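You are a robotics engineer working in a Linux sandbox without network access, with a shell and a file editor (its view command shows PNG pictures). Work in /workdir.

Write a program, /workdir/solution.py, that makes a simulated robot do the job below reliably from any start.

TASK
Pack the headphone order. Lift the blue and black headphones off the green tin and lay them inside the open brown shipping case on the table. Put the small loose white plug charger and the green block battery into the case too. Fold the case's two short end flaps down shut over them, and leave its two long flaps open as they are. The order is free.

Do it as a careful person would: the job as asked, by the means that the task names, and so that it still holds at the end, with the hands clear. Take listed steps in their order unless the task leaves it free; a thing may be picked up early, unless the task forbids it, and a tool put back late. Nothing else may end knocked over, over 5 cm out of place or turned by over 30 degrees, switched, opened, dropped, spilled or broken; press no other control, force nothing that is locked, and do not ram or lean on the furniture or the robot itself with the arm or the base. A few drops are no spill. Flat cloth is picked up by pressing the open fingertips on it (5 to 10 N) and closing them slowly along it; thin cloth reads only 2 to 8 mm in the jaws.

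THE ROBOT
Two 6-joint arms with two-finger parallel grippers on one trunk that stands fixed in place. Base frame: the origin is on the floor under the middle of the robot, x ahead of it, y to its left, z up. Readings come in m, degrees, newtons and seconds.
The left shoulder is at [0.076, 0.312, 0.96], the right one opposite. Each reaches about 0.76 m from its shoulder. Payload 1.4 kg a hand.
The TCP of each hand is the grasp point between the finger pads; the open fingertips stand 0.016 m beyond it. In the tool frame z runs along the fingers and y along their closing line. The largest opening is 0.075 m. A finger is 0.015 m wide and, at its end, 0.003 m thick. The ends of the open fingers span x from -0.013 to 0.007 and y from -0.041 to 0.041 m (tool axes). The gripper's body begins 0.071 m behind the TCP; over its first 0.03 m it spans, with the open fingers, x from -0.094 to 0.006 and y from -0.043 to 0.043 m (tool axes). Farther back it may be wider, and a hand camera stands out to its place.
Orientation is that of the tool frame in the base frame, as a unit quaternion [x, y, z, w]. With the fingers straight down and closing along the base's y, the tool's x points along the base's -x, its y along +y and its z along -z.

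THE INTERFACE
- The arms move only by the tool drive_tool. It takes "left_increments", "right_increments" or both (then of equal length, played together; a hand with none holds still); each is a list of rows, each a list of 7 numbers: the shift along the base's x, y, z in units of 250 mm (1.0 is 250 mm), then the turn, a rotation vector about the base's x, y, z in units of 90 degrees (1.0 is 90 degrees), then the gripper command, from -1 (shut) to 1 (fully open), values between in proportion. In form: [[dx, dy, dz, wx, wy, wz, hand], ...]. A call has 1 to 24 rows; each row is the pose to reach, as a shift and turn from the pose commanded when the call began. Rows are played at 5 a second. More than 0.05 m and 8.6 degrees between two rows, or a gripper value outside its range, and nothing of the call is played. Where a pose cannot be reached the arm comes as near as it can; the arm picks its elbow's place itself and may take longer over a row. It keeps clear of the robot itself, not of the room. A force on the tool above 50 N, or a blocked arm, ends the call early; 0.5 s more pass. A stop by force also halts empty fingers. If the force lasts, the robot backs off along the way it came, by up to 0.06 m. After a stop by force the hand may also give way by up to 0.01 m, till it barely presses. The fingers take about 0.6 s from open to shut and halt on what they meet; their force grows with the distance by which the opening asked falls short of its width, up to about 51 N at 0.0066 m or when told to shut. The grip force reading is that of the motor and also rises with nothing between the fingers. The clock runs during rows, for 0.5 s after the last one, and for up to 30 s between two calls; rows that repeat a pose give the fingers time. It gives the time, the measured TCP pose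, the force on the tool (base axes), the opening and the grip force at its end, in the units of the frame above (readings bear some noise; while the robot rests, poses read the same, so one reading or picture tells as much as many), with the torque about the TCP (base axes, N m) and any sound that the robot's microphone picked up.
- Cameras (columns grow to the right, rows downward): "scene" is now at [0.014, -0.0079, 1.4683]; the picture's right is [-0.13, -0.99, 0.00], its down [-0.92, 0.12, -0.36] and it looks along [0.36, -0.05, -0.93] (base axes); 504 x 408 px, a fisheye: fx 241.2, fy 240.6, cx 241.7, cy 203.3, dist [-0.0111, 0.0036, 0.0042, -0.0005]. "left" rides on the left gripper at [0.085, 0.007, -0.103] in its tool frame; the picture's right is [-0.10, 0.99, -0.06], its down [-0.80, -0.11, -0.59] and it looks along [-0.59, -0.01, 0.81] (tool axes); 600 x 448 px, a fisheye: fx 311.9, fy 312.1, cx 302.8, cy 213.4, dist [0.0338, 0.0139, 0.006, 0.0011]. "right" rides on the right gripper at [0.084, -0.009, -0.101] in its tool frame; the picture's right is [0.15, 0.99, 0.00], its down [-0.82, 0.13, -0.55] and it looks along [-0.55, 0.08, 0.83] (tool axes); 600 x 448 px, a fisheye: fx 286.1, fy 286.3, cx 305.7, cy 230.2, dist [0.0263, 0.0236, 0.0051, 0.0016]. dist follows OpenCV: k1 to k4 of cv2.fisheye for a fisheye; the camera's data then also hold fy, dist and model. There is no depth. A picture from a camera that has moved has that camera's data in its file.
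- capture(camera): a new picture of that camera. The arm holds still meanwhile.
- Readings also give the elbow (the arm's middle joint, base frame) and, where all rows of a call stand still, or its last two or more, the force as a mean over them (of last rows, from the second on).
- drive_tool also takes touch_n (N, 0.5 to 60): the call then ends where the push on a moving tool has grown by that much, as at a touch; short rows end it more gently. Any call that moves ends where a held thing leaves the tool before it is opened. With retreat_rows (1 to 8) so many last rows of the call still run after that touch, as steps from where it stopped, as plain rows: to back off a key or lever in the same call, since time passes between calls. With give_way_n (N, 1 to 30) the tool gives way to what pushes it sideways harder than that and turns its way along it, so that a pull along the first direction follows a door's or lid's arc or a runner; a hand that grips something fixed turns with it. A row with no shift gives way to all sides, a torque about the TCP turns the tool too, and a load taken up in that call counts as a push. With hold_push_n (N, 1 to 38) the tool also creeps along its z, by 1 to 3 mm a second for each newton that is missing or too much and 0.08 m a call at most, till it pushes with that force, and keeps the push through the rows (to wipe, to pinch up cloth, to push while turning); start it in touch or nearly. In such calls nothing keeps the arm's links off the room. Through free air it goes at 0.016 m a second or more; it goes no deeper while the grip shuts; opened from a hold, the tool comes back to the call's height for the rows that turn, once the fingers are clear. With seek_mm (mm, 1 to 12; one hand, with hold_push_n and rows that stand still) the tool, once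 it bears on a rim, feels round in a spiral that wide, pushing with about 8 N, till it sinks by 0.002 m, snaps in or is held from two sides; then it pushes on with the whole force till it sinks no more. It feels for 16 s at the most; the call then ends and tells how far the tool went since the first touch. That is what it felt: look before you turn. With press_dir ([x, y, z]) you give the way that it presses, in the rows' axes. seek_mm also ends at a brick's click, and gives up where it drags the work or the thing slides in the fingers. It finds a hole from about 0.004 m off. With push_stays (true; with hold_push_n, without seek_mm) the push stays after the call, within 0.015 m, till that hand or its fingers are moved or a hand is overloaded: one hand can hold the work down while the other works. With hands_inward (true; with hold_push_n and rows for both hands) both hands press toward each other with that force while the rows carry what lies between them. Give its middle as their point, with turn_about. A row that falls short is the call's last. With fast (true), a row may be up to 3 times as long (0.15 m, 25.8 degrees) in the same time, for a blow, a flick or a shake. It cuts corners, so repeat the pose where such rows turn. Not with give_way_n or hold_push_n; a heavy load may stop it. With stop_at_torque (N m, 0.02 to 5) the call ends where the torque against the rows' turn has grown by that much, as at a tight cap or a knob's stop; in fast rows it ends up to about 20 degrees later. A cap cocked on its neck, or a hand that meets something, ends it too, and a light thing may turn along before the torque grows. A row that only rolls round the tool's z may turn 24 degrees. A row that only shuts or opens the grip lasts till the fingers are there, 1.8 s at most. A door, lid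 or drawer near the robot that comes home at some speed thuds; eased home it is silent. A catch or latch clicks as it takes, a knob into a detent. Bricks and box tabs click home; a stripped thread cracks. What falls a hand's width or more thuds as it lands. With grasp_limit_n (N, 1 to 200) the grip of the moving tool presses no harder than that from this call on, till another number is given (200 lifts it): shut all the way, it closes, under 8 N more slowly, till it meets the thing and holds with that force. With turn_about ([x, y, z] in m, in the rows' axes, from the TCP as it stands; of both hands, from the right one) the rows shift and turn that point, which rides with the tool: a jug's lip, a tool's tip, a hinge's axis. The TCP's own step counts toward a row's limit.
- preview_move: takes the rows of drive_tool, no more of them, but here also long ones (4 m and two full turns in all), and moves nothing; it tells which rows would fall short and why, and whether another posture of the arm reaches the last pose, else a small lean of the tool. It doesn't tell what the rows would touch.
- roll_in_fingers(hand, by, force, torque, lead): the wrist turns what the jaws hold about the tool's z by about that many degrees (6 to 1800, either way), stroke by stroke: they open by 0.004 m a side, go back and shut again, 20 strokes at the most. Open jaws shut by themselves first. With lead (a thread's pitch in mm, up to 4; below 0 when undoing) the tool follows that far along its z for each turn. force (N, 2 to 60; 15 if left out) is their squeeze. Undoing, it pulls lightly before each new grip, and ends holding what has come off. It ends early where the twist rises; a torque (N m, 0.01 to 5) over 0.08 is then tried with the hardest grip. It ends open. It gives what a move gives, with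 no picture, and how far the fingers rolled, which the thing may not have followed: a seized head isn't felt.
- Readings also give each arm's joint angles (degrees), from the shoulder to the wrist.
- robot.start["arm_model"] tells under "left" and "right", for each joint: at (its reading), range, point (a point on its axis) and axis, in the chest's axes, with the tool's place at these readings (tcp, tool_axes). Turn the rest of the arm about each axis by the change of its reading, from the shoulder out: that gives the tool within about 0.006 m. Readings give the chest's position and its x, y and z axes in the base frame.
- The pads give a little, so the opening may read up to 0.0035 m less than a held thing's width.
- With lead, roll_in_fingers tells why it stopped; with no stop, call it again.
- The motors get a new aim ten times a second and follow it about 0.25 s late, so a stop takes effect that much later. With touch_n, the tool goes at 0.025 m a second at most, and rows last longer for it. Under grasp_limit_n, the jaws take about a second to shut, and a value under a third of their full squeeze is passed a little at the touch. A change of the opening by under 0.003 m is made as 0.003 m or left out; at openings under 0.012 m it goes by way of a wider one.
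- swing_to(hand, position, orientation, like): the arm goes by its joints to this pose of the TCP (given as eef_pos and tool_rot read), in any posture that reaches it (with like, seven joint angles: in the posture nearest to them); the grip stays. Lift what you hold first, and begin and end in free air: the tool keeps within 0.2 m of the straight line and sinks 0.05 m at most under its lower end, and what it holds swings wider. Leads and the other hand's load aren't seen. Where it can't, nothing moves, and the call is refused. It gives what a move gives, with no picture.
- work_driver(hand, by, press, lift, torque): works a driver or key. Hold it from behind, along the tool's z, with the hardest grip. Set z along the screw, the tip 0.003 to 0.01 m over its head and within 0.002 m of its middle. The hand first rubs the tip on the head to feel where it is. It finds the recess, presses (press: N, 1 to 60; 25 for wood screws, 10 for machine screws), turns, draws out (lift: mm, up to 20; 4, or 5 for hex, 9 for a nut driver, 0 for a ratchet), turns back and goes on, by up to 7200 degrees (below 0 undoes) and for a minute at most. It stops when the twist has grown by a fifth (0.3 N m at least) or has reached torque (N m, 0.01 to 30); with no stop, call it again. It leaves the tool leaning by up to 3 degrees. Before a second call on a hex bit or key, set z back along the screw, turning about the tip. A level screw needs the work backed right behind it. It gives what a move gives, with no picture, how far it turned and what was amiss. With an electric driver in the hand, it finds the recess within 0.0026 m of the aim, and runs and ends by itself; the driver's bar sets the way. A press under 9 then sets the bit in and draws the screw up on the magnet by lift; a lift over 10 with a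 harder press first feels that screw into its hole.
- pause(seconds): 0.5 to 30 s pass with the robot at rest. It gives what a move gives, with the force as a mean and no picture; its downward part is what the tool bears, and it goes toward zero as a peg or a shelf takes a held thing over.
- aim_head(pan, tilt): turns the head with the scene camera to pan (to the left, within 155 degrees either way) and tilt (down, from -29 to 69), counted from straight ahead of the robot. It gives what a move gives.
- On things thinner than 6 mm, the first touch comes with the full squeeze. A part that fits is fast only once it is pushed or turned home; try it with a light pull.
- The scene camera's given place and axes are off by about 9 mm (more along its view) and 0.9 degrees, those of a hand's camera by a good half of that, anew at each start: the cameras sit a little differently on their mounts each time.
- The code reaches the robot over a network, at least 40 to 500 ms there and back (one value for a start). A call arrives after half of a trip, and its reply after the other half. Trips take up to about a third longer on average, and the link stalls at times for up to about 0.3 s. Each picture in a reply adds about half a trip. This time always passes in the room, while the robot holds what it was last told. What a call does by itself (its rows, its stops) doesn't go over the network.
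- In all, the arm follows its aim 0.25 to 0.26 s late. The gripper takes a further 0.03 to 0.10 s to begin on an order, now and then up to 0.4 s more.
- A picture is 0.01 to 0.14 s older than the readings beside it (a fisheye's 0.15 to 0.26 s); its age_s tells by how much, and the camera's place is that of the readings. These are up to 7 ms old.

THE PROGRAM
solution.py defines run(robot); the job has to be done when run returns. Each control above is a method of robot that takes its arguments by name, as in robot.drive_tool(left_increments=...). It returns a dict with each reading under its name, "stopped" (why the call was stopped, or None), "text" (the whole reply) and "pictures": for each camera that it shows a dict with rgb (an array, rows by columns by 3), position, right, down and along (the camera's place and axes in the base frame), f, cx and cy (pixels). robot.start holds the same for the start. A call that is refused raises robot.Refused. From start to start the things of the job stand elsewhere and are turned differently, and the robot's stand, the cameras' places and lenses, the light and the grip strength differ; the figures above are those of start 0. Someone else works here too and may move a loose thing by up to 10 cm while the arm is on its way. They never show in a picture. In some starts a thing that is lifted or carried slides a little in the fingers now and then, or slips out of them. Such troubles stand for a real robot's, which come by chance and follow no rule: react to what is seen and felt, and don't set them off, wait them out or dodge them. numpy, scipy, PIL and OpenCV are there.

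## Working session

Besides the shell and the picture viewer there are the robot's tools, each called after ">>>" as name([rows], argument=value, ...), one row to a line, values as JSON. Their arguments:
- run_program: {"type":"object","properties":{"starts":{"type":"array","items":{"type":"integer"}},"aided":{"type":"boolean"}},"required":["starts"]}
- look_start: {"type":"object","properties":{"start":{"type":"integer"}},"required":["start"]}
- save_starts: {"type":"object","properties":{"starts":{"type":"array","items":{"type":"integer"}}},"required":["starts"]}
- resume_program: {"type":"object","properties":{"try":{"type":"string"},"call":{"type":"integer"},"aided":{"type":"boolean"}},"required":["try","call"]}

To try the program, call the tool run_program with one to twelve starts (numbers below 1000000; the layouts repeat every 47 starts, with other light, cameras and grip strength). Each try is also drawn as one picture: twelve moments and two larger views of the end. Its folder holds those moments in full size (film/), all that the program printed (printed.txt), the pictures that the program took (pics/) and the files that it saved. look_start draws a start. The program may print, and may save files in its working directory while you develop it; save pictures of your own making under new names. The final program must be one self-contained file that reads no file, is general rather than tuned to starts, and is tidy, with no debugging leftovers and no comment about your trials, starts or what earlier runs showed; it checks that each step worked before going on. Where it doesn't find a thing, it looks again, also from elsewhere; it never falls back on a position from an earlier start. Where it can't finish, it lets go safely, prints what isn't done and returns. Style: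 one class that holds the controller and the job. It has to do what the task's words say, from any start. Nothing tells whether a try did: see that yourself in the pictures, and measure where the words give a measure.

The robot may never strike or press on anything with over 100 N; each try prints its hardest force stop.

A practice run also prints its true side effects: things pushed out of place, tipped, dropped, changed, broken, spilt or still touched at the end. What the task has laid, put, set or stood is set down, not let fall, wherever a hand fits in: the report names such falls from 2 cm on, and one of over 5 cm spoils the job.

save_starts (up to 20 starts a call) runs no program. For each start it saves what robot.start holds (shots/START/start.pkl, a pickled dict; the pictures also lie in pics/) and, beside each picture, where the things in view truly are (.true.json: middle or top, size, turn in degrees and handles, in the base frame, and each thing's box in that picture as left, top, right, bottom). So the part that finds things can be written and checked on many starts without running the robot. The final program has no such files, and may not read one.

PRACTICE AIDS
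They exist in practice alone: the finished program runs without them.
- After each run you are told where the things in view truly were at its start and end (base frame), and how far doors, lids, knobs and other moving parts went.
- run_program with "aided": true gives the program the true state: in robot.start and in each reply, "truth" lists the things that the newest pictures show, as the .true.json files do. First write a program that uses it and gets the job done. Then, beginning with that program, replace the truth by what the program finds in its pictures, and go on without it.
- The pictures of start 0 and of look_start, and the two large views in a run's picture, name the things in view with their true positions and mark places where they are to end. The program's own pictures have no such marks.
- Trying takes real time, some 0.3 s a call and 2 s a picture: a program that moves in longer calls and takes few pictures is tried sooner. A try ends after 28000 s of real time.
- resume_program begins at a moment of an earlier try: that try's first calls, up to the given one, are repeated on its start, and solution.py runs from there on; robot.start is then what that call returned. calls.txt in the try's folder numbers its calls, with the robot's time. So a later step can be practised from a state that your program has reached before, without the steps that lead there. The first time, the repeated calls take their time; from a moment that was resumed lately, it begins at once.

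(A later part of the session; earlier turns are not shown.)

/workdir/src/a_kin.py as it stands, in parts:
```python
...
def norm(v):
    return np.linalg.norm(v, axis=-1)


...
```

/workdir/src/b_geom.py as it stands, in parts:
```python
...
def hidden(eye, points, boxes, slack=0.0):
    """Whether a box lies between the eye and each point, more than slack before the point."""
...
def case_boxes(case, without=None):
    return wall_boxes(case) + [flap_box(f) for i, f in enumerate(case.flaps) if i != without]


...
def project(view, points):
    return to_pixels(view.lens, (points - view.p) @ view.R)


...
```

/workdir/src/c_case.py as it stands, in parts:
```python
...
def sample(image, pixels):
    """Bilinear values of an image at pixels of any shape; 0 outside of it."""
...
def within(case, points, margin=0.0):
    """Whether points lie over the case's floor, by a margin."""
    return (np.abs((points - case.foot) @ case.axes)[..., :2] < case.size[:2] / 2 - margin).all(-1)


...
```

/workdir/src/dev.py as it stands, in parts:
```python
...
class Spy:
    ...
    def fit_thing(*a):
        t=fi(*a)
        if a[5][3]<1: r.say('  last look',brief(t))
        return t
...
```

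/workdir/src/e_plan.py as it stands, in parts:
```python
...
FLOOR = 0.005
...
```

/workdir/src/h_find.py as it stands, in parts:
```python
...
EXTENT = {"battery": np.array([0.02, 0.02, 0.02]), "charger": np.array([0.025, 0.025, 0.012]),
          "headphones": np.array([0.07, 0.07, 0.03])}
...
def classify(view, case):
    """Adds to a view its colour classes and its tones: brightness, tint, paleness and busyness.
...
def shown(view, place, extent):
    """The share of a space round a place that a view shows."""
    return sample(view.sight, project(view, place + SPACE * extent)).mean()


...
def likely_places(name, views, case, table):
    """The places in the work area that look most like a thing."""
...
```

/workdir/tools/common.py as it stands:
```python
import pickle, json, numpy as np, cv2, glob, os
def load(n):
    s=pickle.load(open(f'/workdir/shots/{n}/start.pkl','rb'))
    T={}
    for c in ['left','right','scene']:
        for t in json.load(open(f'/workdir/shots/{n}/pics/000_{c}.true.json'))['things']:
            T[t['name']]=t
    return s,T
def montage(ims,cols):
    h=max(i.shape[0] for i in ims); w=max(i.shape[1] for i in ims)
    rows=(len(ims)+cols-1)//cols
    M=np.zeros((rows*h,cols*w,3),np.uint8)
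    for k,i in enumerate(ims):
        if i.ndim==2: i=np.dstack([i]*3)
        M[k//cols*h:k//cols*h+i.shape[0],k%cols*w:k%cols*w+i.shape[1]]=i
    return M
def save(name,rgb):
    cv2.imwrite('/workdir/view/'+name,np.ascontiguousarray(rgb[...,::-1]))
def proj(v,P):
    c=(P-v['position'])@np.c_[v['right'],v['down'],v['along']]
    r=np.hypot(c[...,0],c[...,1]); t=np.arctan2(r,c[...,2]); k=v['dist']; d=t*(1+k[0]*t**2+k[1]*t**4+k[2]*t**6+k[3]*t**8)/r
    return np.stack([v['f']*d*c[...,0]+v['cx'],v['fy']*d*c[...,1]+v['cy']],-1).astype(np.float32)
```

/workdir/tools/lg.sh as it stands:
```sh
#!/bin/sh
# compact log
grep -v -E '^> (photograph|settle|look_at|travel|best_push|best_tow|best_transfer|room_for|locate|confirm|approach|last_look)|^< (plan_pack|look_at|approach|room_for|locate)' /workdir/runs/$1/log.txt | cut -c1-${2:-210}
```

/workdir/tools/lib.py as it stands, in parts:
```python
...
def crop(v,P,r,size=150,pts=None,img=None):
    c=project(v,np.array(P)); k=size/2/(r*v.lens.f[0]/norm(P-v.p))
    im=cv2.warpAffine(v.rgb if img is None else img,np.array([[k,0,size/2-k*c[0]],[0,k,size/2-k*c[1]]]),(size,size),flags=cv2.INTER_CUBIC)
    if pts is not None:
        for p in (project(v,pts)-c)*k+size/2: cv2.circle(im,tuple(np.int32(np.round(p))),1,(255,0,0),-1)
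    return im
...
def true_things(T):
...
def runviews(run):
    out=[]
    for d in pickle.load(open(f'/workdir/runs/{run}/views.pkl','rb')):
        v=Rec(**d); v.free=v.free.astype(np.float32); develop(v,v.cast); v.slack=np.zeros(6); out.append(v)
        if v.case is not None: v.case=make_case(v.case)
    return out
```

```bash
cd /workdir; sh tools/lg.sh 009_start5 200 | grep -n -E "found|last look|^!|best_transfer|pack |take|tow" | cut -c1-230 | head -60
```

```text
32:  found {name=battery u=[ 0.493 -0.622  0.814 -0.739  1.087] v=[ 0.493 -0.622  0.814 -0.739  0.028  0.018  0.047] quality=0.913 stance=0 close=0}
36:  found {name=battery u=[ 0.49  -0.627  0.816 -0.636  1.062] v=[ 0.49  -0.627  0.816 -0.636  0.027  0.018  0.046] quality=1.009 stance=0 close=1}
40:  found {name=battery u=[ 0.492 -0.625  0.816  2.477  1.069] v=[ 0.492 -0.625  0.816  2.477  0.027  0.018  0.046] quality=1.055 stance=0 close=2}
41:  found {name=charger u=[ 0.545 -0.518  0.815  0.576  0.987] v=[ 0.545 -0.518  0.815  0.576  0.042  0.035  0.024] quality=0.956 stance=0 close=2}
42:  found {name=headphones u=[0.619 0.117 0.816 0.139 1.109] v=[0.619 0.117 0.872 0.139 1.109] quality=0.695 stance=0 close=0}
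47:  found {name=headphones u=[0.612 0.123 0.814 0.159 1.113] v=[0.612 0.123 0.871 0.159 1.113] quality=0.766 stance=0 close=1}
51:  found {name=headphones u=[0.612 0.123 0.817 0.151 1.132] v=[0.612 0.123 0.874 0.151 1.132] quality=0.735 stance=0 close=2}
52:> pack battery
54:< best_transfer {hand=right cost=2.512 taken=1.209 u=[-1.235  0.04   0.182 -0.006 -0.003  0.048  0.016  0.983  0.008  0.342]} 1.0s
55:< best_transfer {hand=right cost=0.042 taken=0.035 u=[-0.415 -0.016  0.006  0.    -0.    -0.005 -0.039  0.342  0.013 -0.013]} 0.5s
56:> take {hand=right cost=0.042 taken=0.035 u=[-0.415 -0.016  0.006  0.    -0.    -0.005 -0.039  0.342  0.013 -0.013]}
80:  found {quality=0 close=0}
86:  found {name=battery u=[ 0.595 -0.232  0.822 -0.306  0.97 ] v=[ 0.595 -0.232  0.822 -0.306  0.025  0.016  0.042] quality=1.115 stance=0 close=1}
87:> pack charger
89:< best_transfer {hand=right cost=2.268 taken=0.670 u=[-1.158 -0.004  0.06  -0.001  0.009  0.049  0.014  0.967 -0.045  0.187]} 1.1s
90:< best_transfer {hand=right cost=0.094 taken=0.086 u=[-0.596  0.001  0.002  0.001  0.     0.05   0.007  0.188  0.036 -0.027]} 0.4s
91:> take {hand=right cost=0.094 taken=0.086 u=[-0.596  0.001  0.002  0.001  0.     0.05   0.007  0.188  0.036 -0.027]}
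112:  found {quality=0 close=0}
118:  found {name=charger u=[ 0.631 -0.165  0.823 -2.377  1.05 ] v=[ 0.631 -0.165  0.823 -2.377  0.045  0.037  0.026] quality=1.133 stance=0 close=1}
119:> pack headphones
121:< best_transfer {hand=right cost=2.278 taken=0.543 u=[-1.232  0.031 -0.032 -0.     0.007  0.051  0.017  0.98  -0.053  0.223]} 1.1s
122:> take {hand=right cost=2.278 taken=0.543 u=[-1.232  0.031 -0.032 -0.     0.007  0.051  0.017  0.98  -0.053  0.223]}
129:  last look {name=headphones u=[0.592 0.131 0.817 0.301 1.162] v=[0.592 0.131 0.875 0.301 1.162] quality=0.798 stance=0 close=1}
130:! last_look the headphones cannot be seen where expected
131:! take the headphones cannot be seen where expected
132:! pack the headphones cannot be seen where expected
138:> pack headphones
139:  found {name=headphones u=[0.617 0.118 0.817 0.146 1.11 ] v=[0.617 0.118 0.873 0.146 1.11 ] quality=0.712 stance=0 close=0}
143:  found {name=headphones u=[0.617 0.122 0.815 0.162 1.122] v=[0.617 0.122 0.871 0.162 1.122] quality=0.765 stance=0 close=1}
147:  found {name=headphones u=[0.619 0.123 0.816 0.149 1.111] v=[0.619 0.123 0.872 0.149 1.111] quality=0.738 stance=0 close=2}
149:< best_transfer {hand=right cost=2.439 taken=1.119 u=[-1.148 -0.031  0.175 -0.002  0.01   0.049  0.017  0.979 -0.034  0.374]} 1.0s
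150:> take {hand=right cost=2.439 taken=1.119 u=[-1.148 -0.031  0.175 -0.002  0.01   0.049  0.017  0.979 -0.034  0.374]}
157:  last look {name=headphones u=[0.619 0.127 0.816 0.11  1.141] v=[0.619 0.127 0.873 0.11  1.141] quality=0.770 stance=0 close=1}
174:  found {quality=0 close=0}
180:  found {name=headphones u=[ 0.643 -0.156  0.82   1.265  1.151] v=[ 0.643 -0.156  0.82   1.265  1.151] quality=0.748 stance=0 close=1}
204:< best_tow {hand=right index=2 cost=0.008 u=[ 0.001  0.087  0.022 -0.916  0.9  ]} 0.3s
205:> tow [ 0.554 -0.201  0.816  0.75 ]
206:< best_tow {hand=right index=2 cost=0.008 u=[ 0.001  0.087  0.022 -0.916  0.9  ]} 0.3s
258:> tow [ 0.588 -0.19   0.816  0.273]
259:< best_tow {hand=right index=2 cost=0.002 u=[-0.001  0.085  0.099 -1.     0.837]} 0.2s
```

>>> run_program(starts=[30,46,40,44,39,41], aided=true)

```text
start 30: the program ran to its end; ended at 907 s after 344 calls; force stops 0; side effects: none; picture: runs/010_start30/film.png
truly, at the start (base frame, m): headphones middle [0.629, 0.617, 0.911], turned -89.0 degrees; case top [0.543, 0.272, 0.815], turned -3.0 degrees; plug charger middle [0.622, 0.028, 0.822], turned -28.0 degrees; empty shipping case middle [0.543, 0.272, 0.871], turned -3.0 degrees; block battery middle [0.584, -0.057, 0.834], turned -13.0 degrees; empty shipping case right flap middle [0.736, 0.261, 1.0], turned to 19.0 degrees (shut -90.0, open 60.0); empty shipping case left flap middle [0.315, 0.284, 0.974], turned to 55.8 degrees (shut -90.0, open 60.0); empty shipping case back flap middle [0.553, 0.457, 0.989], turned to 45.0 degrees (shut -90.0, open 60.0); empty shipping case front flap middle [0.533, 0.086, 0.988], turned to 45.3 degrees (shut -90.0, open 60.0); biscuit tin middle [0.628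, 0.617, 0.838], turned -89.0 degrees
truly, at the end (base frame, m): headphones middle [0.604, 0.281, 0.856], turned -48.0 degrees; case top [0.543, 0.282, 0.815], turned -1.0 degrees; plug charger middle [0.43, 0.36, 0.829], turned 101.0 degrees; empty shipping case middle [0.543, 0.282, 0.871], turned -1.0 degrees; block battery middle [0.606, 0.318, 0.841], turned -15.0 degrees; empty shipping case right flap middle [0.646, 0.279, 0.935], turned to -90.0 degrees (shut -90.0, open 60.0); empty shipping case left flap middle [0.441, 0.284, 0.935], turned to -90.0 degrees (shut -90.0, open 60.0)
truly, parts that move: empty shipping case right flap turns from -90 (shut) to 60 (open) degrees: 19 at the start, -90 to 19.3 on the way, -90 at the end; empty shipping case left flap turns from -90 (shut) to 60 (open) degrees: 55.8 at the start, -90 to 55.8 on the way, -90 at the end; empty shipping case back flap turns from -90 (shut) to 60 (open) degrees: 45 at the start, 45 to 45.8 on the way, 45.8 at the end; empty shipping case front flap turns from -90 (shut) to 60 (open) degrees: 45.3 at the start, 45.3 to 46.1 on the way, 46.1 at the end; music player minus button slides from 0 (shut) to 1 (open) mm: -0 at the start, -0 to -0 on the way, -0 at the end; music player plus button slides from 0 (shut) to 1 (open) mm: -0 at the start, -0 to -0 on the way, -0 at the end; music player play button slides from 0 (shut) to 1 (open) mm: -0 at the start, -0 to -0 on the way, -0 at the end; sound meter hold button slides from 0 (shut) to 1 (open) mm: -0 at the start, -0 to -0 on the way, -0 at the end
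Setback: the charger cannot be found.
Setback: the battery cannot be seen where expected.
Setback: the charger cannot be seen where expected.
Setback: the headphones cannot be seen where expected.
The order is packed and the end flaps are shut.

start 46: the program ran to its end; ended at 628 s after 268 calls; force stops 0; side effects: none; picture: runs/010_start46/film.png
truly, at the start (base frame, m): headphones middle [0.357, 0.708, 0.909], turned -69.0 degrees; plug charger middle [0.741, 0.193, 0.822], turned 115.0 degrees; empty shipping case middle [0.553, 0.367, 0.871], turned -114.0 degrees; block battery middle [0.633, 0.125, 0.836], turned 160.0 degrees; empty shipping case right flap middle [0.479, 0.199, 0.995], turned to 16.7 degrees (shut -90.0, open 60.0); empty shipping case left flap middle [0.633, 0.55, 0.988], turned to 31.8 degrees (shut -90.0, open 60.0); empty shipping case front flap middle [0.389, 0.439, 0.983], turned to 45.2 degrees (shut -90.0, open 60.0); empty shipping case back flap middle [0.716, 0.295, 0.983], turned to 45.1 degrees (shut -90.0, open 60.0); biscuit tin lid middle [0.357, 0.708, 0.862], turned -69.0 degrees; granite tile middle [0.869, 0.52, 0.819], turned -69.0 degrees; biscuit tin middle [0.357, 0.708, 0.838], turned -69.0 degrees
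truly, at the end (base frame, m): headphones middle [0.544, 0.325, 0.856], turned -151.0 degrees; case top [0.548, 0.37, 0.817], turned -112.0 degrees; plug charger middle [0.741, 0.193, 0.822], turned 115.0 degrees; empty shipping case middle [0.548, 0.37, 0.871], turned -112.0 degrees; block battery middle [0.586, 0.307, 0.842], turned 76.0 degrees; empty shipping case right flap middle [0.476, 0.196, 0.994], turned to 21.0 degrees (shut -90.0, open 60.0); empty shipping case left flap middle [0.624, 0.555, 0.988], turned to 32.5 degrees (shut -90.0, open 60.0); empty shipping case front flap middle [0.382, 0.438, 0.983], turned to 45.7 degrees (shut -90.0, open 60.0)
truly, parts that move: empty shipping case right flap turns from -90 (shut) to 60 (open) degrees: 16.7 at the start, 16.7 to 21.1 on the way, 21 at the end; empty shipping case left flap turns from -90 (shut) to 60 (open) degrees: 31.8 at the start, 31.8 to 32.5 on the way, 32.5 at the end; empty shipping case front flap turns from -90 (shut) to 60 (open) degrees: 45.2 at the start, 45.2 to 45.7 on the way, 45.7 at the end; empty shipping case back flap turns from -90 (shut) to 60 (open) degrees: 45.1 at the start, 45.1 to 45.4 on the way, 45.4 at the end; sound meter hold button slides from 0 (shut) to 1 (open) mm: -0 at the start, -0 to -0 on the way, -0 at the end; sound meter power button slides from 0 (shut) to 1 (open) mm: -0 at the start, -0 to -0 on the way, -0 at the end; music player plus button slides from 0 (shut) to 1 (open) mm: -0 at the start, -0 to -0 on the way, -0 at the end; music player minus button slides from 0 (shut) to 1 (open) mm: -0 at the start, -0 to -0 on the way, -0 at the end
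Setback: the charger cannot be got at.
Setback: the charger cannot be got at.
Setback: the charger cannot be got at.
Setback: the charger cannot be got at.
Setback: the charger cannot be got at.
Setback: the charger cannot be got at.
Not done: packing the charger, folding the flaps.

start 40: the program ran to its end; ended at 647 s after 257 calls; force stops 0; side effects: plug charger was let fall 3 cm into its place; picture: runs/010_start40/film.png
truly, at the start (base frame, m): headphones middle [0.747, 0.304, 0.881], turned -104.0 degrees; case top [0.699, 0.001, 0.794], turned 75.0 degrees; plug charger middle [0.699, -0.335, 0.799], turned 83.0 degrees; empty shipping case middle [0.699, 0.001, 0.845], turned 75.0 degrees; block battery middle [0.649, -0.246, 0.813], turned 77.0 degrees; empty shipping case right flap middle [0.751, 0.202, 0.939], turned to 55.3 degrees (shut -90.0, open 60.0); empty shipping case left flap middle [0.648, -0.196, 0.945], turned to 48.1 degrees (shut -90.0, open 60.0); empty shipping case back flap middle [0.534, 0.043, 0.952], turned to 45.2 degrees (shut -90.0, open 60.0); biscuit tin lid middle [0.747, 0.304, 0.837], turned -104.0 degrees; biscuit tin middle [0.747, 0.304, 0.814], turned -104.0 degrees
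truly, at the end (base frame, m): headphones middle [0.717, -0.044, 0.831], turned -139.0 degrees; case top [0.7, 0.003, 0.794], turned 76.0 degrees; plug charger middle [0.67, 0.011, 0.806], turned 108.0 degrees; empty shipping case middle [0.7, 0.003, 0.845], turned 76.0 degrees; block battery middle [0.746, -0.044, 0.819], turned 84.0 degrees; empty shipping case right flap middle [0.722, 0.094, 0.905], turned to -88.6 degrees (shut -90.0, open 60.0); empty shipping case left flap middle [0.678, -0.088, 0.903], turned to -90.0 degrees (shut -90.0, open 60.0)
truly, parts that move: empty shipping case right flap turns from -90 (shut) to 60 (open) degrees: 55.3 at the start, -88.6 to 56.1 on the way, -88.6 at the end; empty shipping case left flap turns from -90 (shut) to 60 (open) degrees: 48.1 at the start, -90 to 52.7 on the way, -90 at the end; empty shipping case back flap turns from -90 (shut) to 60 (open) degrees: 45.2 at the start, 45.2 to 46.1 on the way, 46.1 at the end; empty shipping case front flap turns from -90 (shut) to 60 (open) degrees: 45.2 at the start, 45.2 to 46.1 on the way, 46.1 at the end; music player minus button slides from 0 (shut) to 1 (open) mm: -0 at the start, -0 to -0 on the way, -0 at the end; music player plus button slides from 0 (shut) to 1 (open) mm: -0 at the start, -0 to -0 on the way, -0 at the end; music player play button slides from 0 (shut) to 1 (open) mm: -0 at the start, -0 to -0 on the way, -0 at the end
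Setback: the charger cannot be seen where expected.
Setback: stopped in row 15 (right hand): the held thing left the tool; the commanded pose is now the measured one.
The order is packed and the end flaps are shut.

start 44: the program ran to its end; ended at 994 s after 403 calls; force stops 0; side effects: none; picture: runs/010_start44/film.png
truly, at the start (base frame, m): headphones middle [0.635, 0.593, 0.899], turned -83.0 degrees; case top [0.545, 0.196, 0.806], turned 167.0 degrees; plug charger middle [0.455, -0.032, 0.813], turned 156.0 degrees; empty shipping case middle [0.545, 0.196, 0.861], turned 167.0 degrees; block battery middle [0.376, -0.035, 0.825], turned -137.0 degrees; empty shipping case right flap middle [0.355, 0.241, 0.985], turned to 23.9 degrees (shut -90.0, open 60.0); empty shipping case left flap middle [0.724, 0.154, 0.988], turned to 15.0 degrees (shut -90.0, open 60.0); empty shipping case back flap middle [0.503, 0.019, 0.975], turned to 45.3 degrees (shut -90.0, open 60.0); empty shipping case front flap middle [0.587, 0.373, 0.975], turned to 45.3 degrees (shut -90.0, open 60.0); biscuit tin lid middle [0.634, 0.593, 0.852], turned -83.0 degrees; biscuit tin middle [0.634, 0.593, 0.828], turned -83.0 degrees
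truly, at the end (base frame, m): headphones middle [0.585, 0.189, 0.847], turned -155.0 degrees; case top [0.545, 0.196, 0.806], turned 167.0 degrees; plug charger middle [0.455, -0.032, 0.813], turned 156.0 degrees; empty shipping case middle [0.545, 0.196, 0.861], turned 167.0 degrees; block battery middle [0.471, 0.265, 0.831], turned -99.0 degrees; empty shipping case right flap middle [0.355, 0.241, 0.985], turned to 23.9 degrees (shut -90.0, open 60.0); empty shipping case left flap middle [0.724, 0.154, 0.988], turned to 15.0 degrees (shut -90.0, open 60.0)
truly, parts that move: empty shipping case right flap turns from -90 (shut) to 60 (open) degrees: 23.9 at the start, 23.9 to 23.9 on the way, 23.9 at the end; empty shipping case left flap turns from -90 (shut) to 60 (open) degrees: 15 at the start, 15 to 15 on the way, 15 at the end; empty shipping case back flap turns from -90 (shut) to 60 (open) degrees: 45.3 at the start, 45.3 to 45.3 on the way, 45.3 at the end; empty shipping case front flap turns from -90 (shut) to 60 (open) degrees: 45.3 at the start, 45.3 to 45.3 on the way, 45.3 at the end; music player minus button slides from 0 (shut) to 1 (open) mm: -0 at the start, -0 to -0 on the way, -0 at the end; music player plus button slides from 0 (shut) to 1 (open) mm: -0 at the start, -0 to -0 on the way, -0 at the end; music player play button slides from 0 (shut) to 1 (open) mm: -0 at the start, -0 to -0 on the way, -0 at the end; black speaker card slot slides from 0 (shut) to 0 (open) mm: 0 at the start, 0 to 0 on the way, 0 at the end
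Setback: the charger cannot be seen where expected.
Setback: the charger cannot be seen where expected.
Setback: the charger cannot be found.
Setback: the charger cannot be got at.
Setback: the charger cannot be got at.
Setback: the charger cannot be found.
Setback: the headphones cannot be seen where expected.
Not done: packing the charger, folding the flaps.

start 39: the program ran to its end; ended at 606 s after 244 calls; force stops 0; side effects: none; picture: runs/010_start39/film.png
truly, at the start (base frame, m): headphones middle [0.758, 0.336, 0.876], turned -88.0 degrees; case top [0.718, -0.095, 0.788], turned -84.0 degrees; plug charger middle [0.563, -0.299, 0.795], turned -14.0 degrees; empty shipping case middle [0.718, -0.095, 0.84], turned -84.0 degrees; block battery middle [0.479, -0.183, 0.807], turned 3.0 degrees; empty shipping case right flap middle [0.737, -0.272, 0.959], turned to 18.4 degrees (shut -90.0, open 60.0); empty shipping case left flap middle [0.7, 0.079, 0.96], turned to 15.0 degrees (shut -90.0, open 60.0); empty shipping case front flap middle [0.548, -0.113, 0.948], turned to 45.2 degrees (shut -90.0, open 60.0); biscuit tin lid middle [0.758, 0.336, 0.832], turned -88.0 degrees; biscuit tin middle [0.758, 0.336, 0.809], turned -88.0 degrees
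truly, at the end (base frame, m): headphones middle [0.747, -0.112, 0.826], turned -123.0 degrees; case top [0.716, -0.058, 0.788], turned -84.0 degrees; plug charger middle [0.66, 0.012, 0.801], turned 92.0 degrees; empty shipping case middle [0.716, -0.058, 0.84], turned -84.0 degrees; block battery middle [0.688, -0.087, 0.813], turned -62.0 degrees; empty shipping case right flap middle [0.726, -0.152, 0.899], turned to -90.0 degrees (shut -90.0, open 60.0); empty shipping case left flap middle [0.705, 0.036, 0.899], turned to -90.0 degrees (shut -90.0, open 60.0)
truly, parts that move: empty shipping case right flap turns from -90 (shut) to 60 (open) degrees: 18.4 at the start, -90 to 21.4 on the way, -90 at the end; empty shipping case left flap turns from -90 (shut) to 60 (open) degrees: 15 at the start, -90 to 17.8 on the way, -90 at the end; empty shipping case front flap turns from -90 (shut) to 60 (open) degrees: 45.2 at the start, 45.2 to 46.5 on the way, 46.5 at the end; empty shipping case back flap turns from -90 (shut) to 60 (open) degrees: 45 at the start, 45 to 45.8 on the way, 45.8 at the end; sound meter hold button slides from 0 (shut) to 1 (open) mm: -0 at the start, -0 to -0 on the way, -0 at the end; music player play button slides from 0 (shut) to 1 (open) mm: -0 at the start, -0 to -0 on the way, -0 at the end; music player minus button slides from 0 (shut) to 1 (open) mm: -0 at the start, -0 to -0 on the way, -0 at the end; music player plus button slides from 0 (shut) to 1 (open) mm: -0 at the start, -0 to -0 on the way, -0 at the end
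Setback: the battery cannot be seen where expected.
The order is packed and the end flaps are shut.

start 41: the program ran to its end; ended at 612 s after 228 calls; force stops 0; side effects: none; picture: runs/010_start41/film.png
truly, at the start (base frame, m): headphones middle [0.693, 0.387, 0.91], turned -100.0 degrees; case top [0.673, 0.053, 0.823], turned 52.0 degrees; plug charger middle [0.552, -0.226, 0.83], turned 50.0 degrees; empty shipping case middle [0.673, 0.053, 0.875], turned 52.0 degrees; block battery middle [0.433, -0.319, 0.843], turned -59.0 degrees; empty shipping case right flap middle [0.797, 0.212, 0.975], turned to 47.1 degrees (shut -90.0, open 60.0); empty shipping case left flap middle [0.557, -0.097, 0.986], turned to 31.9 degrees (shut -90.0, open 60.0); biscuit tin lid middle [0.692, 0.387, 0.866], turned -100.0 degrees; biscuit tin middle [0.692, 0.387, 0.844], turned -100.0 degrees
truly, at the end (base frame, m): headphones middle [0.697, 0.076, 0.861], turned -90.0 degrees; case top [0.671, 0.054, 0.823], turned 53.0 degrees; plug charger middle [0.573, 0.045, 0.836], turned 129.0 degrees; empty shipping case middle [0.671, 0.054, 0.875], turned 53.0 degrees; block battery middle [0.633, 0.078, 0.849], turned 100.0 degrees; empty shipping case right flap middle [0.727, 0.128, 0.933], turned to -90.0 degrees (shut -90.0, open 60.0); empty shipping case left flap middle [0.614, -0.021, 0.933], turned to -90.0 degrees (shut -90.0, open 60.0)
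truly, parts that move: empty shipping case right flap turns from -90 (shut) to 60 (open) degrees: 47.1 at the start, -90 to 47.6 on the way, -90 at the end; empty shipping case left flap turns from -90 (shut) to 60 (open) degrees: 31.9 at the start, -90 to 33.9 on the way, -90 at the end; empty shipping case back flap turns from -90 (shut) to 60 (open) degrees: 45 at the start, 45 to 45.6 on the way, 45.6 at the end; empty shipping case front flap turns from -90 (shut) to 60 (open) degrees: 45.1 at the start, 45.1 to 45.7 on the way, 45.7 at the end; music player minus button slides from 0 (shut) to 2 (open) mm: -0 at the start, -0 to -0 on the way, -0 at the end; sound meter hold button slides from 0 (shut) to 2 (open) mm: -0 at the start, -0 to -0 on the way, -0 at the end; sound meter power button slides from 0 (shut) to 2 (open) mm: -0 at the start, -0 to -0 on the way, -0 at the end
Setback: the charger cannot be seen where expected.
The order is packed and the end flaps are shut.
```

```bash
cd /workdir; cat > tools/sm.sh <<'EOF'
#!/bin/sh
# summary log
grep -n -E "found \{name|last look|^! (last_look|play|check_hold|locate|plan_packing|travel|tow|stroke|confirm|check_case)|^< best_transfer|^> (pack|take|tow|stroke|look_closely)|capture (left|right)" /workdir/runs/$1/log.txt | sed -E 's/ v=\[[^]]*\]//; s/name=//; s/quality/q/; s/ +/ /g' | cut -c1-${2:-150}
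EOF
sh tools/sm.sh 010_start44 110 | grep -v capture | grep -v "best_transfer" | head -70
```

```text
43: found {battery u=[ 0.379 -0.034 0.802 0.554 0.918] q=0.708 stance=0 close=0}
44:> look_closely battery [ 0.379 -0.034 0.821]
49: found {battery u=[ 0.373 -0.036 0.803 0.732 1.052] q=0.589 stance=0 close=1}
50:> look_closely battery [ 0.373 -0.036 0.825]
55: found {battery u=[ 0.373 -0.035 0.803 -2.34 1.02 ] q=0.819 stance=0 close=2}
58: found {charger u=[ 0.457 -0.038 0.803 -3.5 1.085] q=0.496 stance=0 close=2}
59:> look_closely charger [ 0.457 -0.038 0.816]
64: found {charger u=[ 0.453 -0.031 0.802 -2.055 0.888] q=0.418 stance=0 close=2}
65:> look_closely charger [0.587 0.387 0.822]
72: found {charger u=[ 0.453 -0.031 0.802 -2.055 0.888] q=0.418 stance=0 close=2}
73:> look_closely charger [0.767 0.167 0.822]
80: found {charger u=[ 0.453 -0.031 0.802 -2.055 0.888] q=0.418 stance=0 close=2}
81:> look_closely charger [0.757 0.337 0.822]
88: found {charger u=[ 0.453 -0.031 0.802 -2.055 0.888] q=0.418 stance=0 close=2}
89:> look_closely charger [ 0.453 -0.031 0.813]
96: found {charger u=[ 0.46 -0.038 0.803 -3.5 1.027] q=0.493 stance=0 close=2}
97:> look_closely charger [ 0.787 -0.063 0.822]
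103: found {charger u=[ 0.46 -0.038 0.803 -3.5 1.027] q=0.493 stance=0 close=2}
104:> look_closely charger [0.657 0.597 0.822]
112: found {charger u=[ 0.46 -0.038 0.803 -3.5 1.027] q=0.493 stance=0 close=2}
115: found {headphones u=[0.644 0.596 0.803 0.077 1.184] q=0.756 stance=0 close=1}
116:> look_closely headphones [0.644 0.596 0.898]
121: found {headphones u=[0.641 0.597 0.803 0.119 1.19 ] q=0.741 stance=0 close=2}
123:> pack battery
132:> take {hand=left cost=0.164 taken=0.142 u=[ 0.416 0.001 -0.089 -0. -0. 0.089 -0.05 0.599 0.012 -0.093]}
173:> look_closely battery [0.472 0.267 0.829]
180: found {battery u=[ 0.472 0.262 0.806 -1.666 1.035] q=1.182 stance=0 close=1}
182:> pack charger
191:> take {hand=left cost=2.430 taken=2.396 u=[-0.526 -0.234 0.269 0.002 0.005 -0.026 -0.009 -0.484 -0.063 0.
206:! last_look the charger cannot be seen where expected
217:> pack charger
219: found {charger u=[0.417 0.476 0.803 0.185 1.22 ] q=0.408 stance=0 close=0}
220:> look_closely charger [ 0.46 -0.038 0.816]
225: found {charger u=[ 0.723 -0.12 0.804 -2.577 0.973] q=0.183 stance=0 close=1}
226:> look_closely charger [0.444 0.127 0.822]
233: found {charger u=[ 0.723 -0.12 0.804 -2.577 0.973] q=0.183 stance=0 close=1}
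234:> look_closely charger [0.684 0.047 0.822]
242: found {charger u=[ 0.45 -0.033 0.8 1.288 0.88 ] q=0.339 stance=0 close=2}
243:> look_closely charger [0.554 0.277 0.822]
252: found {charger u=[ 0.45 -0.033 0.8 1.288 0.88 ] q=0.339 stance=0 close=2}
253:> look_closely charger [ 0.774 -0.083 0.822]
261: found {charger u=[ 0.786 -0.121 0.804 -0.865 0.88 ] q=0.470 stance=0 close=2}
262:> look_closely charger [0.784 0.177 0.822]
268: found {charger u=[ 0.45 -0.033 0.8 1.288 0.88 ] q=0.339 stance=0 close=2}
269:> look_closely charger [0.454 0.407 0.822]
277: found {charger u=[0.421 0.526 0.804 2.048 1.22 ] q=0.376 stance=0 close=1}
278:> look_closely charger [0.704 0.347 0.822]
284: found {charger u=[ 0.422 0.504 0.801 -0.12 1.22 ] q=0.437 stance=0 close=1}
285:> look_closely charger [0.422 0.504 0.816]
290: found {charger u=[ 0.514 0.578 0.801 -2.485 0.88 ] q=0.381 stance=0 close=2}
291:> look_closely charger [0.624 0.147 0.822]
296: found {charger u=[ 0.514 0.578 0.801 -2.485 0.88 ] q=0.381 stance=0 close=2}
297:> look_closely charger [0.834 0.047 0.822]
304: found {charger u=[ 0.514 0.578 0.801 -2.485 0.88 ] q=0.381 stance=0 close=2}
305:> look_closely charger [0.384 0.047 0.822]
310: found {charger u=[ 0.514 0.578 0.801 -2.485 0.88 ] q=0.381 stance=0 close=2}
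311:> look_closely charger [0.514 0.578 0.811]
318: found {charger u=[ 0.51 0.503 0.802 -2.014 0.955] q=0.430 stance=0 close=2}
328:> take {hand=left cost=3.196 taken=3.121 u=[-0.794 0.268 -0.575 0. 0.004 -0.046 0.033 4. -0.025 0.075]}
342:! last_look the charger cannot be seen where expected
352:> pack charger
354: found {charger u=[0.417 0.474 0.803 0.194 1.22 ] q=0.410 stance=0 close=0}
355:> look_closely charger [0.51 0.503 0.814]
360: found {charger u=[ 0.597 0.464 0.801 -1.785 1.005] q=0.415 stance=0 close=1}
361:> look_closely charger [0.614 0.357 0.822]
367: found {charger u=[ 0.597 0.459 0.803 -3.245 1.042] q=0.382 stance=0 close=2}
368:> look_closely charger [0.504 0.687 0.822]
373: found {charger u=[ 0.759 0.475 0.802 -3.18 0.897] q=0.346 stance=0 close=2}
374:> look_closely charger [0.454 0.317 0.822]
379: found {charger u=[ 0.759 0.475 0.802 -3.18 0.897] q=0.346 stance=0 close=2}
```

```bash
cd /workdir/tools; cat > t_crops.py <<'EOF'
from lib import *
run,name=sys.argv[1],sys.argv[2]; lo,hi=(int(sys.argv[3]),int(sys.argv[4])) if len(sys.argv)>3 else (0,9999)
V=runviews(run); ims=[]
for v in V:
    if not lo<=v.n<=hi or v.case is None: continue
    th=true_things(v.T).get(name)
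    if th is None or v.camera=='scene' and ims: continue
    P=th.middle
    if sample(v.free,project(v,P[None]))[0]<0.5 and norm(v.p-P)>0.22 or hidden(v.p,P[None],case_boxes(v.case))[0]: continue
    im=crop(v,P,0.06 if name!='headphones' else 0.13,200); cv2.putText(im,'%d %s %.2f'%(v.n,v.camera[0],norm(v.p-P)),(2,12),0,0.45,(255,0,0)); ims.append(im)
save(montage(ims[:18],6)); print(len(ims))
EOF
python t_crops.py 010_start44 charger
```

```text
Traceback (most recent call last):
  File "/workdir/tools/t_crops.py", line 11, in <module>
    save(montage(ims[:18],6)); print(len(ims))
    ~~~~^^^^^^^^^^^^^^^^^^^^^
TypeError: save() missing 1 required positional argument: 'rgb'
```

View /workdir/view/a.png

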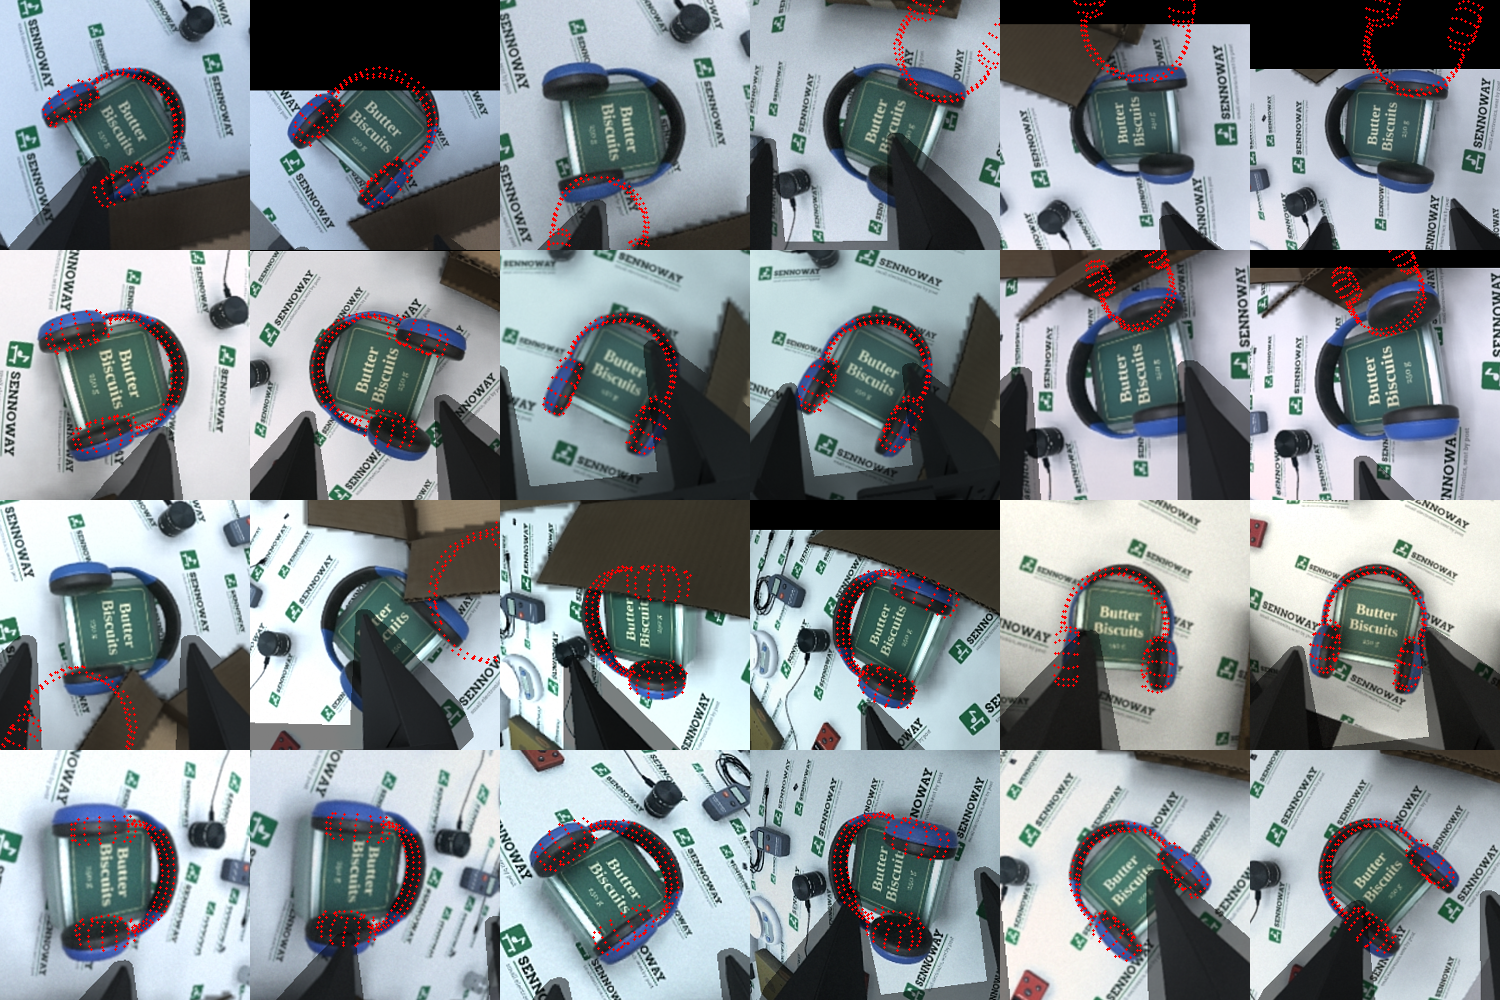

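```bash
cd /workdir/tools; cat common.py | head -40; sed -i "s/save(montage(ims\[:18\],6))/save('a',montage(ims[:18],6))/" t_crops.py; python t_crops.py 010_start44 charger; ls -la ../view | head
```

```text
import pickle, json, numpy as np, cv2, glob, os
def load(n):
    s=pickle.load(open(f'/workdir/shots/{n}/start.pkl','rb'))
    T={}
    for c in ['left','right','scene']:
        for t in json.load(open(f'/workdir/shots/{n}/pics/000_{c}.true.json'))['things']:
            T[t['name']]=t
    return s,T
def montage(ims,cols):
    h=max(i.shape[0] for i in ims); w=max(i.shape[1] for i in ims)
    rows=(len(ims)+cols-1)//cols
    M=np.zeros((rows*h,cols*w,3),np.uint8)
    for k,i in enumerate(ims):
        if i.ndim==2: i=np.dstack([i]*3)
        M[k//cols*h:k//cols*h+i.shape[0],k%cols*w:k%cols*w+i.shape[1]]=i
    return M
def save(name,rgb):
    cv2.imwrite('/workdir/view/'+name,np.ascontiguousarray(rgb[...,::-1]))
def proj(v,P):
    c=(P-v['position'])@np.c_[v['right'],v['down'],v['along']]
    r=np.hypot(c[...,0],c[...,1]); t=np.arctan2(r,c[...,2]); k=v['dist']; d=t*(1+k[0]*t**2+k[1]*t**4+k[2]*t**6+k[3]*t**8)/r
    return np.stack([v['f']*d*c[...,0]+v['cx'],v['fy']*d*c[...,1]+v['cy']],-1).astype(np.float32)
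total 4104
drwxr-xr-x 2 agent agent    4096 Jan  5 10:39 .
drwxr-xr-x 9 agent agent    4096 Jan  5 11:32 ..
-rw-r--r-- 1 agent agent 2575605 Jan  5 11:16 a.png
-rw-r--r-- 1 agent agent 1161533 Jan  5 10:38 m.png
-rw-r--r-- 1 agent agent  452470 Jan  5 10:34 poses.pklTraceback (most recent call last):
  File "/workdir/tools/t_crops.py", line 11, in <module>
    save('a',montage(ims[:18],6)); print(len(ims))
    ~~~~^^^^^^^^^^^^^^^^^^^^^^^^^
  File "/workdir/tools/common.py", line 18, in save
    cv2.imwrite('/workdir/view/'+name,np.ascontiguousarray(rgb[...,::-1]))
    ~~~~~~~~~~~^^^^^^^^^^^^^^^^^^^^^^^^^^^^^^^^^^^^^^^^^^^^^^^^^^^^^^^^^^^
cv2.error: OpenCV(4.12.0) /io/opencv/modules/imgcodecs/src/loadsave.cpp:1051: error: (-2:Unspecified error) could not find a writer for the specified extension in function 'imwrite_'
```

```bash
cd /workdir/tools; sed -i "s/save('a',/save('a.png',/" t_crops.py; python t_crops.py 010_start44 charger
```

```text
12
```

View /workdir/view/a.png

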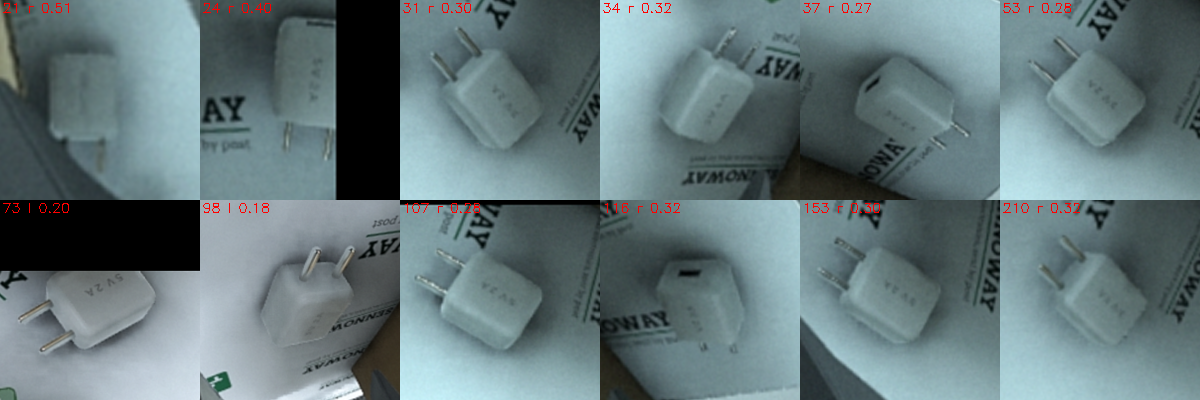

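```bash
cd /workdir/tools; grep -n -A14 "^def develop" ../src/c_case.py; grep -n -A8 "^def colour_cast" ../src/c_case.py; cat > t_c3.py <<'EOF'
from lib import *
name=sys.argv[1]
for run in sys.argv[2:]:
    V=runviews(run); o=[]
    for v in V:
        if v.case is None or v.camera=='scene' or v.n<30: continue
        th=true_things(v.T).get(name)
        if th is None: continue
        P=th.middle
        if norm(v.p-P)>0.45 or P[2]>v.case.table+0.1+0.05*(name=='headphones'): continue
        classify(v,v.case)
        sh=shown(v,P,EXTENT[name])
        if sh<0.3: continue
        px=project(v,P[None]); light,tint,pale,busy=sample(v.tones,px)[0]
        share=np.exp(light-np.percentile(v.tones[...,0][v.free>0],80))
        t=fit_thing(name,[v],v.case,0,np.r_[P[:2],v.case.table+FLOOR*within(v.case,P),0,1.05],np.array([0.015,0.015,0.002,3.5,0.17]))
        pl=likely_places(name,[v],v.case,Rec(corner=np.r_[P[:2]-0.25,P[2]],axes=np.eye(3)))
        rank=[i for i,p in enumerate(pl) if norm((p-P)[:2])<0.02]
        print(run,v.n,v.camera[0],'d%.2f sh%.2f share %.2f pale %.2f q %.2f'%(norm(v.p-P),sh,share,pale,t.quality),'err',((t.middle-P)[:2]*1000).round(),np.degrees((t.v[3]-th.v[3]+np.pi/2)%np.pi-np.pi/2).round(),'s%.2f'%t.u[4],rank)
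EOF
python t_c3.py charger 010_start44 010_start30 010_start40 010_start41
```

```text
51:def develop(view, cast):
52-    """Adds the white-balanced picture and its colour classes to a view."""
53-    view.colour = ((view.rgb + 4.0) / np.exp(cast)).astype(np.float32)
54-    view.grey = view.colour.mean(2)
55-    logs = np.log(cv2.GaussianBlur(view.colour, (0, 0), 1.0))
56-    view.red, view.blue = logs[..., 0] - logs[..., 1], logs[..., 2] - logs[..., 1]
57-    view.brown = ramp(view.red - view.blue, 0.10, 0.24) * ramp(view.red, 0.01, 0.07) * ramp(view.red, 0.7, 0.5)
58-
59-
60-def solve(residuals, x, scale, rounds=2):
61-    """Gauss-Newton steps; residuals(x) gives robustly weighted and plain residuals, in deviations."""
62-    x = np.array(x, float)
63-    for _ in range(rounds):
64-        robust, plain = residuals(x)
65-        weight = np.r_[1 / np.sqrt(1 + (robust / 0.6) ** 2), np.ones(len(plain))]
43:def colour_cast(rgb):
44-    """Logarithm of the colour of a picture's brightest parts, which are white or grey."""
45-    pixels = cv2.blur(rgb, (5, 5))[::3, ::3].reshape(-1, 3) + 4.0
46-    pixels = pixels[pixels.max(1) < 254]
47-    pixels = pixels[pixels[:, 1] >= np.percentile(pixels[:, 1], 90)]
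48-    return np.median(np.log(pixels / pixels[:, 1:2]), 0)
49-
50-
51-def develop(view, cast):
010_start44 31 r d0.30 sh1.00 share 0.77 pale 1.00 q 0.65 err [-8. -2.] 3.0 s1.08 [1]
010_start44 34 r d0.32 sh1.00 share 0.72 pale 1.00 q 0.46 err [-13.   6.] -87.0 s0.88 [0]
010_start44 37 r d0.27 sh1.00 share 0.67 pale 1.00 q 0.46 err [-10.   3.] 87.0 s0.89 [0]
010_start44 53 r d0.28 sh1.00 share 0.65 pale 1.00 q 0.65 err [-5. -3.] 0.0 s1.04 [2]
010_start44 73 l d0.20 sh0.81 share 0.60 pale 0.99 q 0.16 err [-3.  2.] 3.0 s1.08 []
010_start44 98 l d0.18 sh1.00 share 0.92 pale 1.00 q 0.39 err [15. -2.] 79.0 s0.90 [1]
010_start44 107 r d0.28 sh1.00 share 0.63 pale 1.00 q 0.52 err [-8. -4.] -6.0 s1.06 [2]
010_start44 116 r d0.32 sh1.00 share 0.62 pale 1.00 q 0.41 err [-12.   4.] -88.0 s0.88 [3]
010_start44 153 r d0.30 sh0.94 share 0.82 pale 1.00 q 0.65 err [-9.  2.] 0.0 s1.07 [0]
010_start44 210 r d0.32 sh1.00 share 0.79 pale 1.00 q 0.50 err [ 5. -3.] 87.0 s0.89 [0]
010_start44 264 r d0.29 sh0.44 share 0.62 pale 1.00 q 0.35 err [-6.  3.] 3.0 s1.00 []
010_start30 37 r d0.33 sh1.00 share 0.52 pale 0.70 q 0.31 err [ -3. -12.] -3.0 s1.02 []
010_start30 40 r d0.32 sh1.00 share 0.54 pale 0.75 q 0.50 err [-5. -9.] 1.0 s0.97 []
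010_start30 43 r d0.33 sh1.00 share 0.55 pale 0.79 q 0.31 err [  9. -13.] -6.0 s1.04 []
010_start30 55 r d0.34 sh0.90 share 0.48 pale 0.53 q 0.15 err [ 15. -12.] -0.0 s1.03 []
010_start30 59 r d0.36 sh0.64 share 0.67 pale 1.00 q 0.41 err [-10.   3.] 8.0 s0.97 [3]
010_start30 73 r d0.23 sh0.38 share 0.00 pale 0.00 q 0.11 err [-3. -6.] -4.0 s1.11 []
010_start30 119 l d0.18 sh1.00 share 0.58 pale 0.90 q 0.43 err [11.  3.] 24.0 s1.16 [1]
010_start30 128 r d0.28 sh0.81 share 0.86 pale 1.00 q 0.75 err [-9. -7.] 10.0 s0.91 [0]
010_start30 131 r d0.32 sh1.00 share 1.01 pale 1.00 q 0.84 err [-15.  -7.] 4.0 s0.90 [0]
010_start30 141 l d0.18 sh1.00 share 0.61 pale 1.00 q 0.40 err [8. 2.] 7.0 s1.05 [1]
010_start30 169 r d0.38 sh1.00 share 0.98 pale 1.00 q 0.97 err [ 1. -1.] -1.0 s0.95 [0]
010_start30 172 r d0.27 sh1.00 share 0.97 pale 1.00 q 0.91 err [-0. -3.] 4.0 s0.98 [0]
010_start30 198 l d0.18 sh1.00 share 0.64 pale 1.00 q 0.35 err [14. -6.] 23.0 s1.22 []
010_start30 208 r d0.28 sh1.00 share 0.98 pale 1.00 q 1.04 err [-6.  0.] 0.0 s0.96 [0]
010_start30 211 r d0.29 sh1.00 share 0.89 pale 1.00 q 1.02 err [-6. -3.] -4.0 s0.93 [0]
010_start30 220 l d0.18 sh1.00 share 0.65 pale 1.00 q 0.27 err [2. 3.] 0.0 s0.91 []
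010_start30 237 l d0.27 sh1.00 share 1.55 pale 1.00 q 1.14 err [2. 2.] -0.0 s0.97 [0]
010_start30 243 l d0.43 sh0.41 share 0.75 pale 1.00 q 0.38 err [-2. -9.] 89.0 s0.88 []
010_start30 285 l d0.36 sh0.94 share 1.38 pale 1.00 q 1.09 err [ 2. -2.] 1.0 s0.95 [0]
010_start40 32 r d0.38 sh0.75 share 1.07 pale 1.00 q 0.40 err [-2.  5.] -86.0 s0.88 [1]
010_start40 35 r d0.28 sh1.00 share 1.03 pale 1.00 q 0.82 err [-6. -1.] -2.0 s1.02 [0]
010_start40 39 r d0.31 sh1.00 share 1.17 pale 1.00 q 0.99 err [-1. -1.] 0.0 s1.04 [0]
010_start40 71 r d0.20 sh1.00 share 0.93 pale 1.00 q 0.35 err [-15.   7.] 85.0 s1.00 []
010_start40 111 r d0.20 sh1.00 share 0.82 pale 1.00 q 0.51 err [ -5. -13.] -72.0 s0.89 [0]
010_start40 119 r d0.32 sh1.00 share 1.31 pale 1.00 q 1.06 err [-0.  3.] -0.0 s1.03 [0]
010_start40 122 r d0.28 sh1.00 share 1.18 pale 1.00 q 0.82 err [-3. -2.] 3.0 s1.02 [0]
010_start40 147 r d0.18 sh1.00 share 0.76 pale 1.00 q 0.62 err [-0.  2.] 7.0 s0.94 [0]
010_start40 168 r d0.29 sh1.00 share 1.71 pale 1.00 q 1.10 err [-1.  0.] -1.0 s1.03 [0]
010_start40 216 l d0.34 sh1.00 share 1.58 pale 1.00 q 1.18 err [-0. -2.] -0.0 s1.05 [0]
010_start41 30 r d0.32 sh0.50 share 1.14 pale 1.00 q 0.44 err [-10.  -1.] 6.0 s0.97 [1]
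010_start41 33 r d0.28 sh1.00 share 1.07 pale 1.00 q 1.04 err [-7. -3.] 2.0 s1.01 [0]
010_start41 36 r d0.28 sh1.00 share 1.10 pale 1.00 q 1.10 err [-1.  0.] -2.0 s1.02 [0]
010_start41 69 r d0.21 sh1.00 share 0.62 pale 1.00 q 0.26 err [-14.  -4.] -0.0 s0.94 []
010_start41 94 r d0.15 sh1.00 share 0.67 pale 1.00 q 0.45 err [ -6. -15.] 12.0 s1.11 [0]
010_start41 102 r d0.26 sh1.00 share 0.60 pale 0.98 q 0.71 err [-8. -6.] 0.0 s1.12 []
010_start41 110 r d0.34 sh1.00 share 0.56 pale 0.84 q 0.74 err [ 4. -5.] 3.0 s1.09 [0]
010_start41 113 r d0.32 sh1.00 share 0.55 pale 0.78 q 0.59 err [ 4. -8.] 1.0 s1.10 [0]
010_start41 121 r d0.16 sh1.00 share 0.65 pale 1.00 q 0.49 err [ 2. -8.] -88.0 s1.01 [0]
010_start41 138 r d0.29 sh1.00 share 1.68 pale 1.00 q 1.08 err [ 1. -2.] -2.0 s1.03 [0]
```

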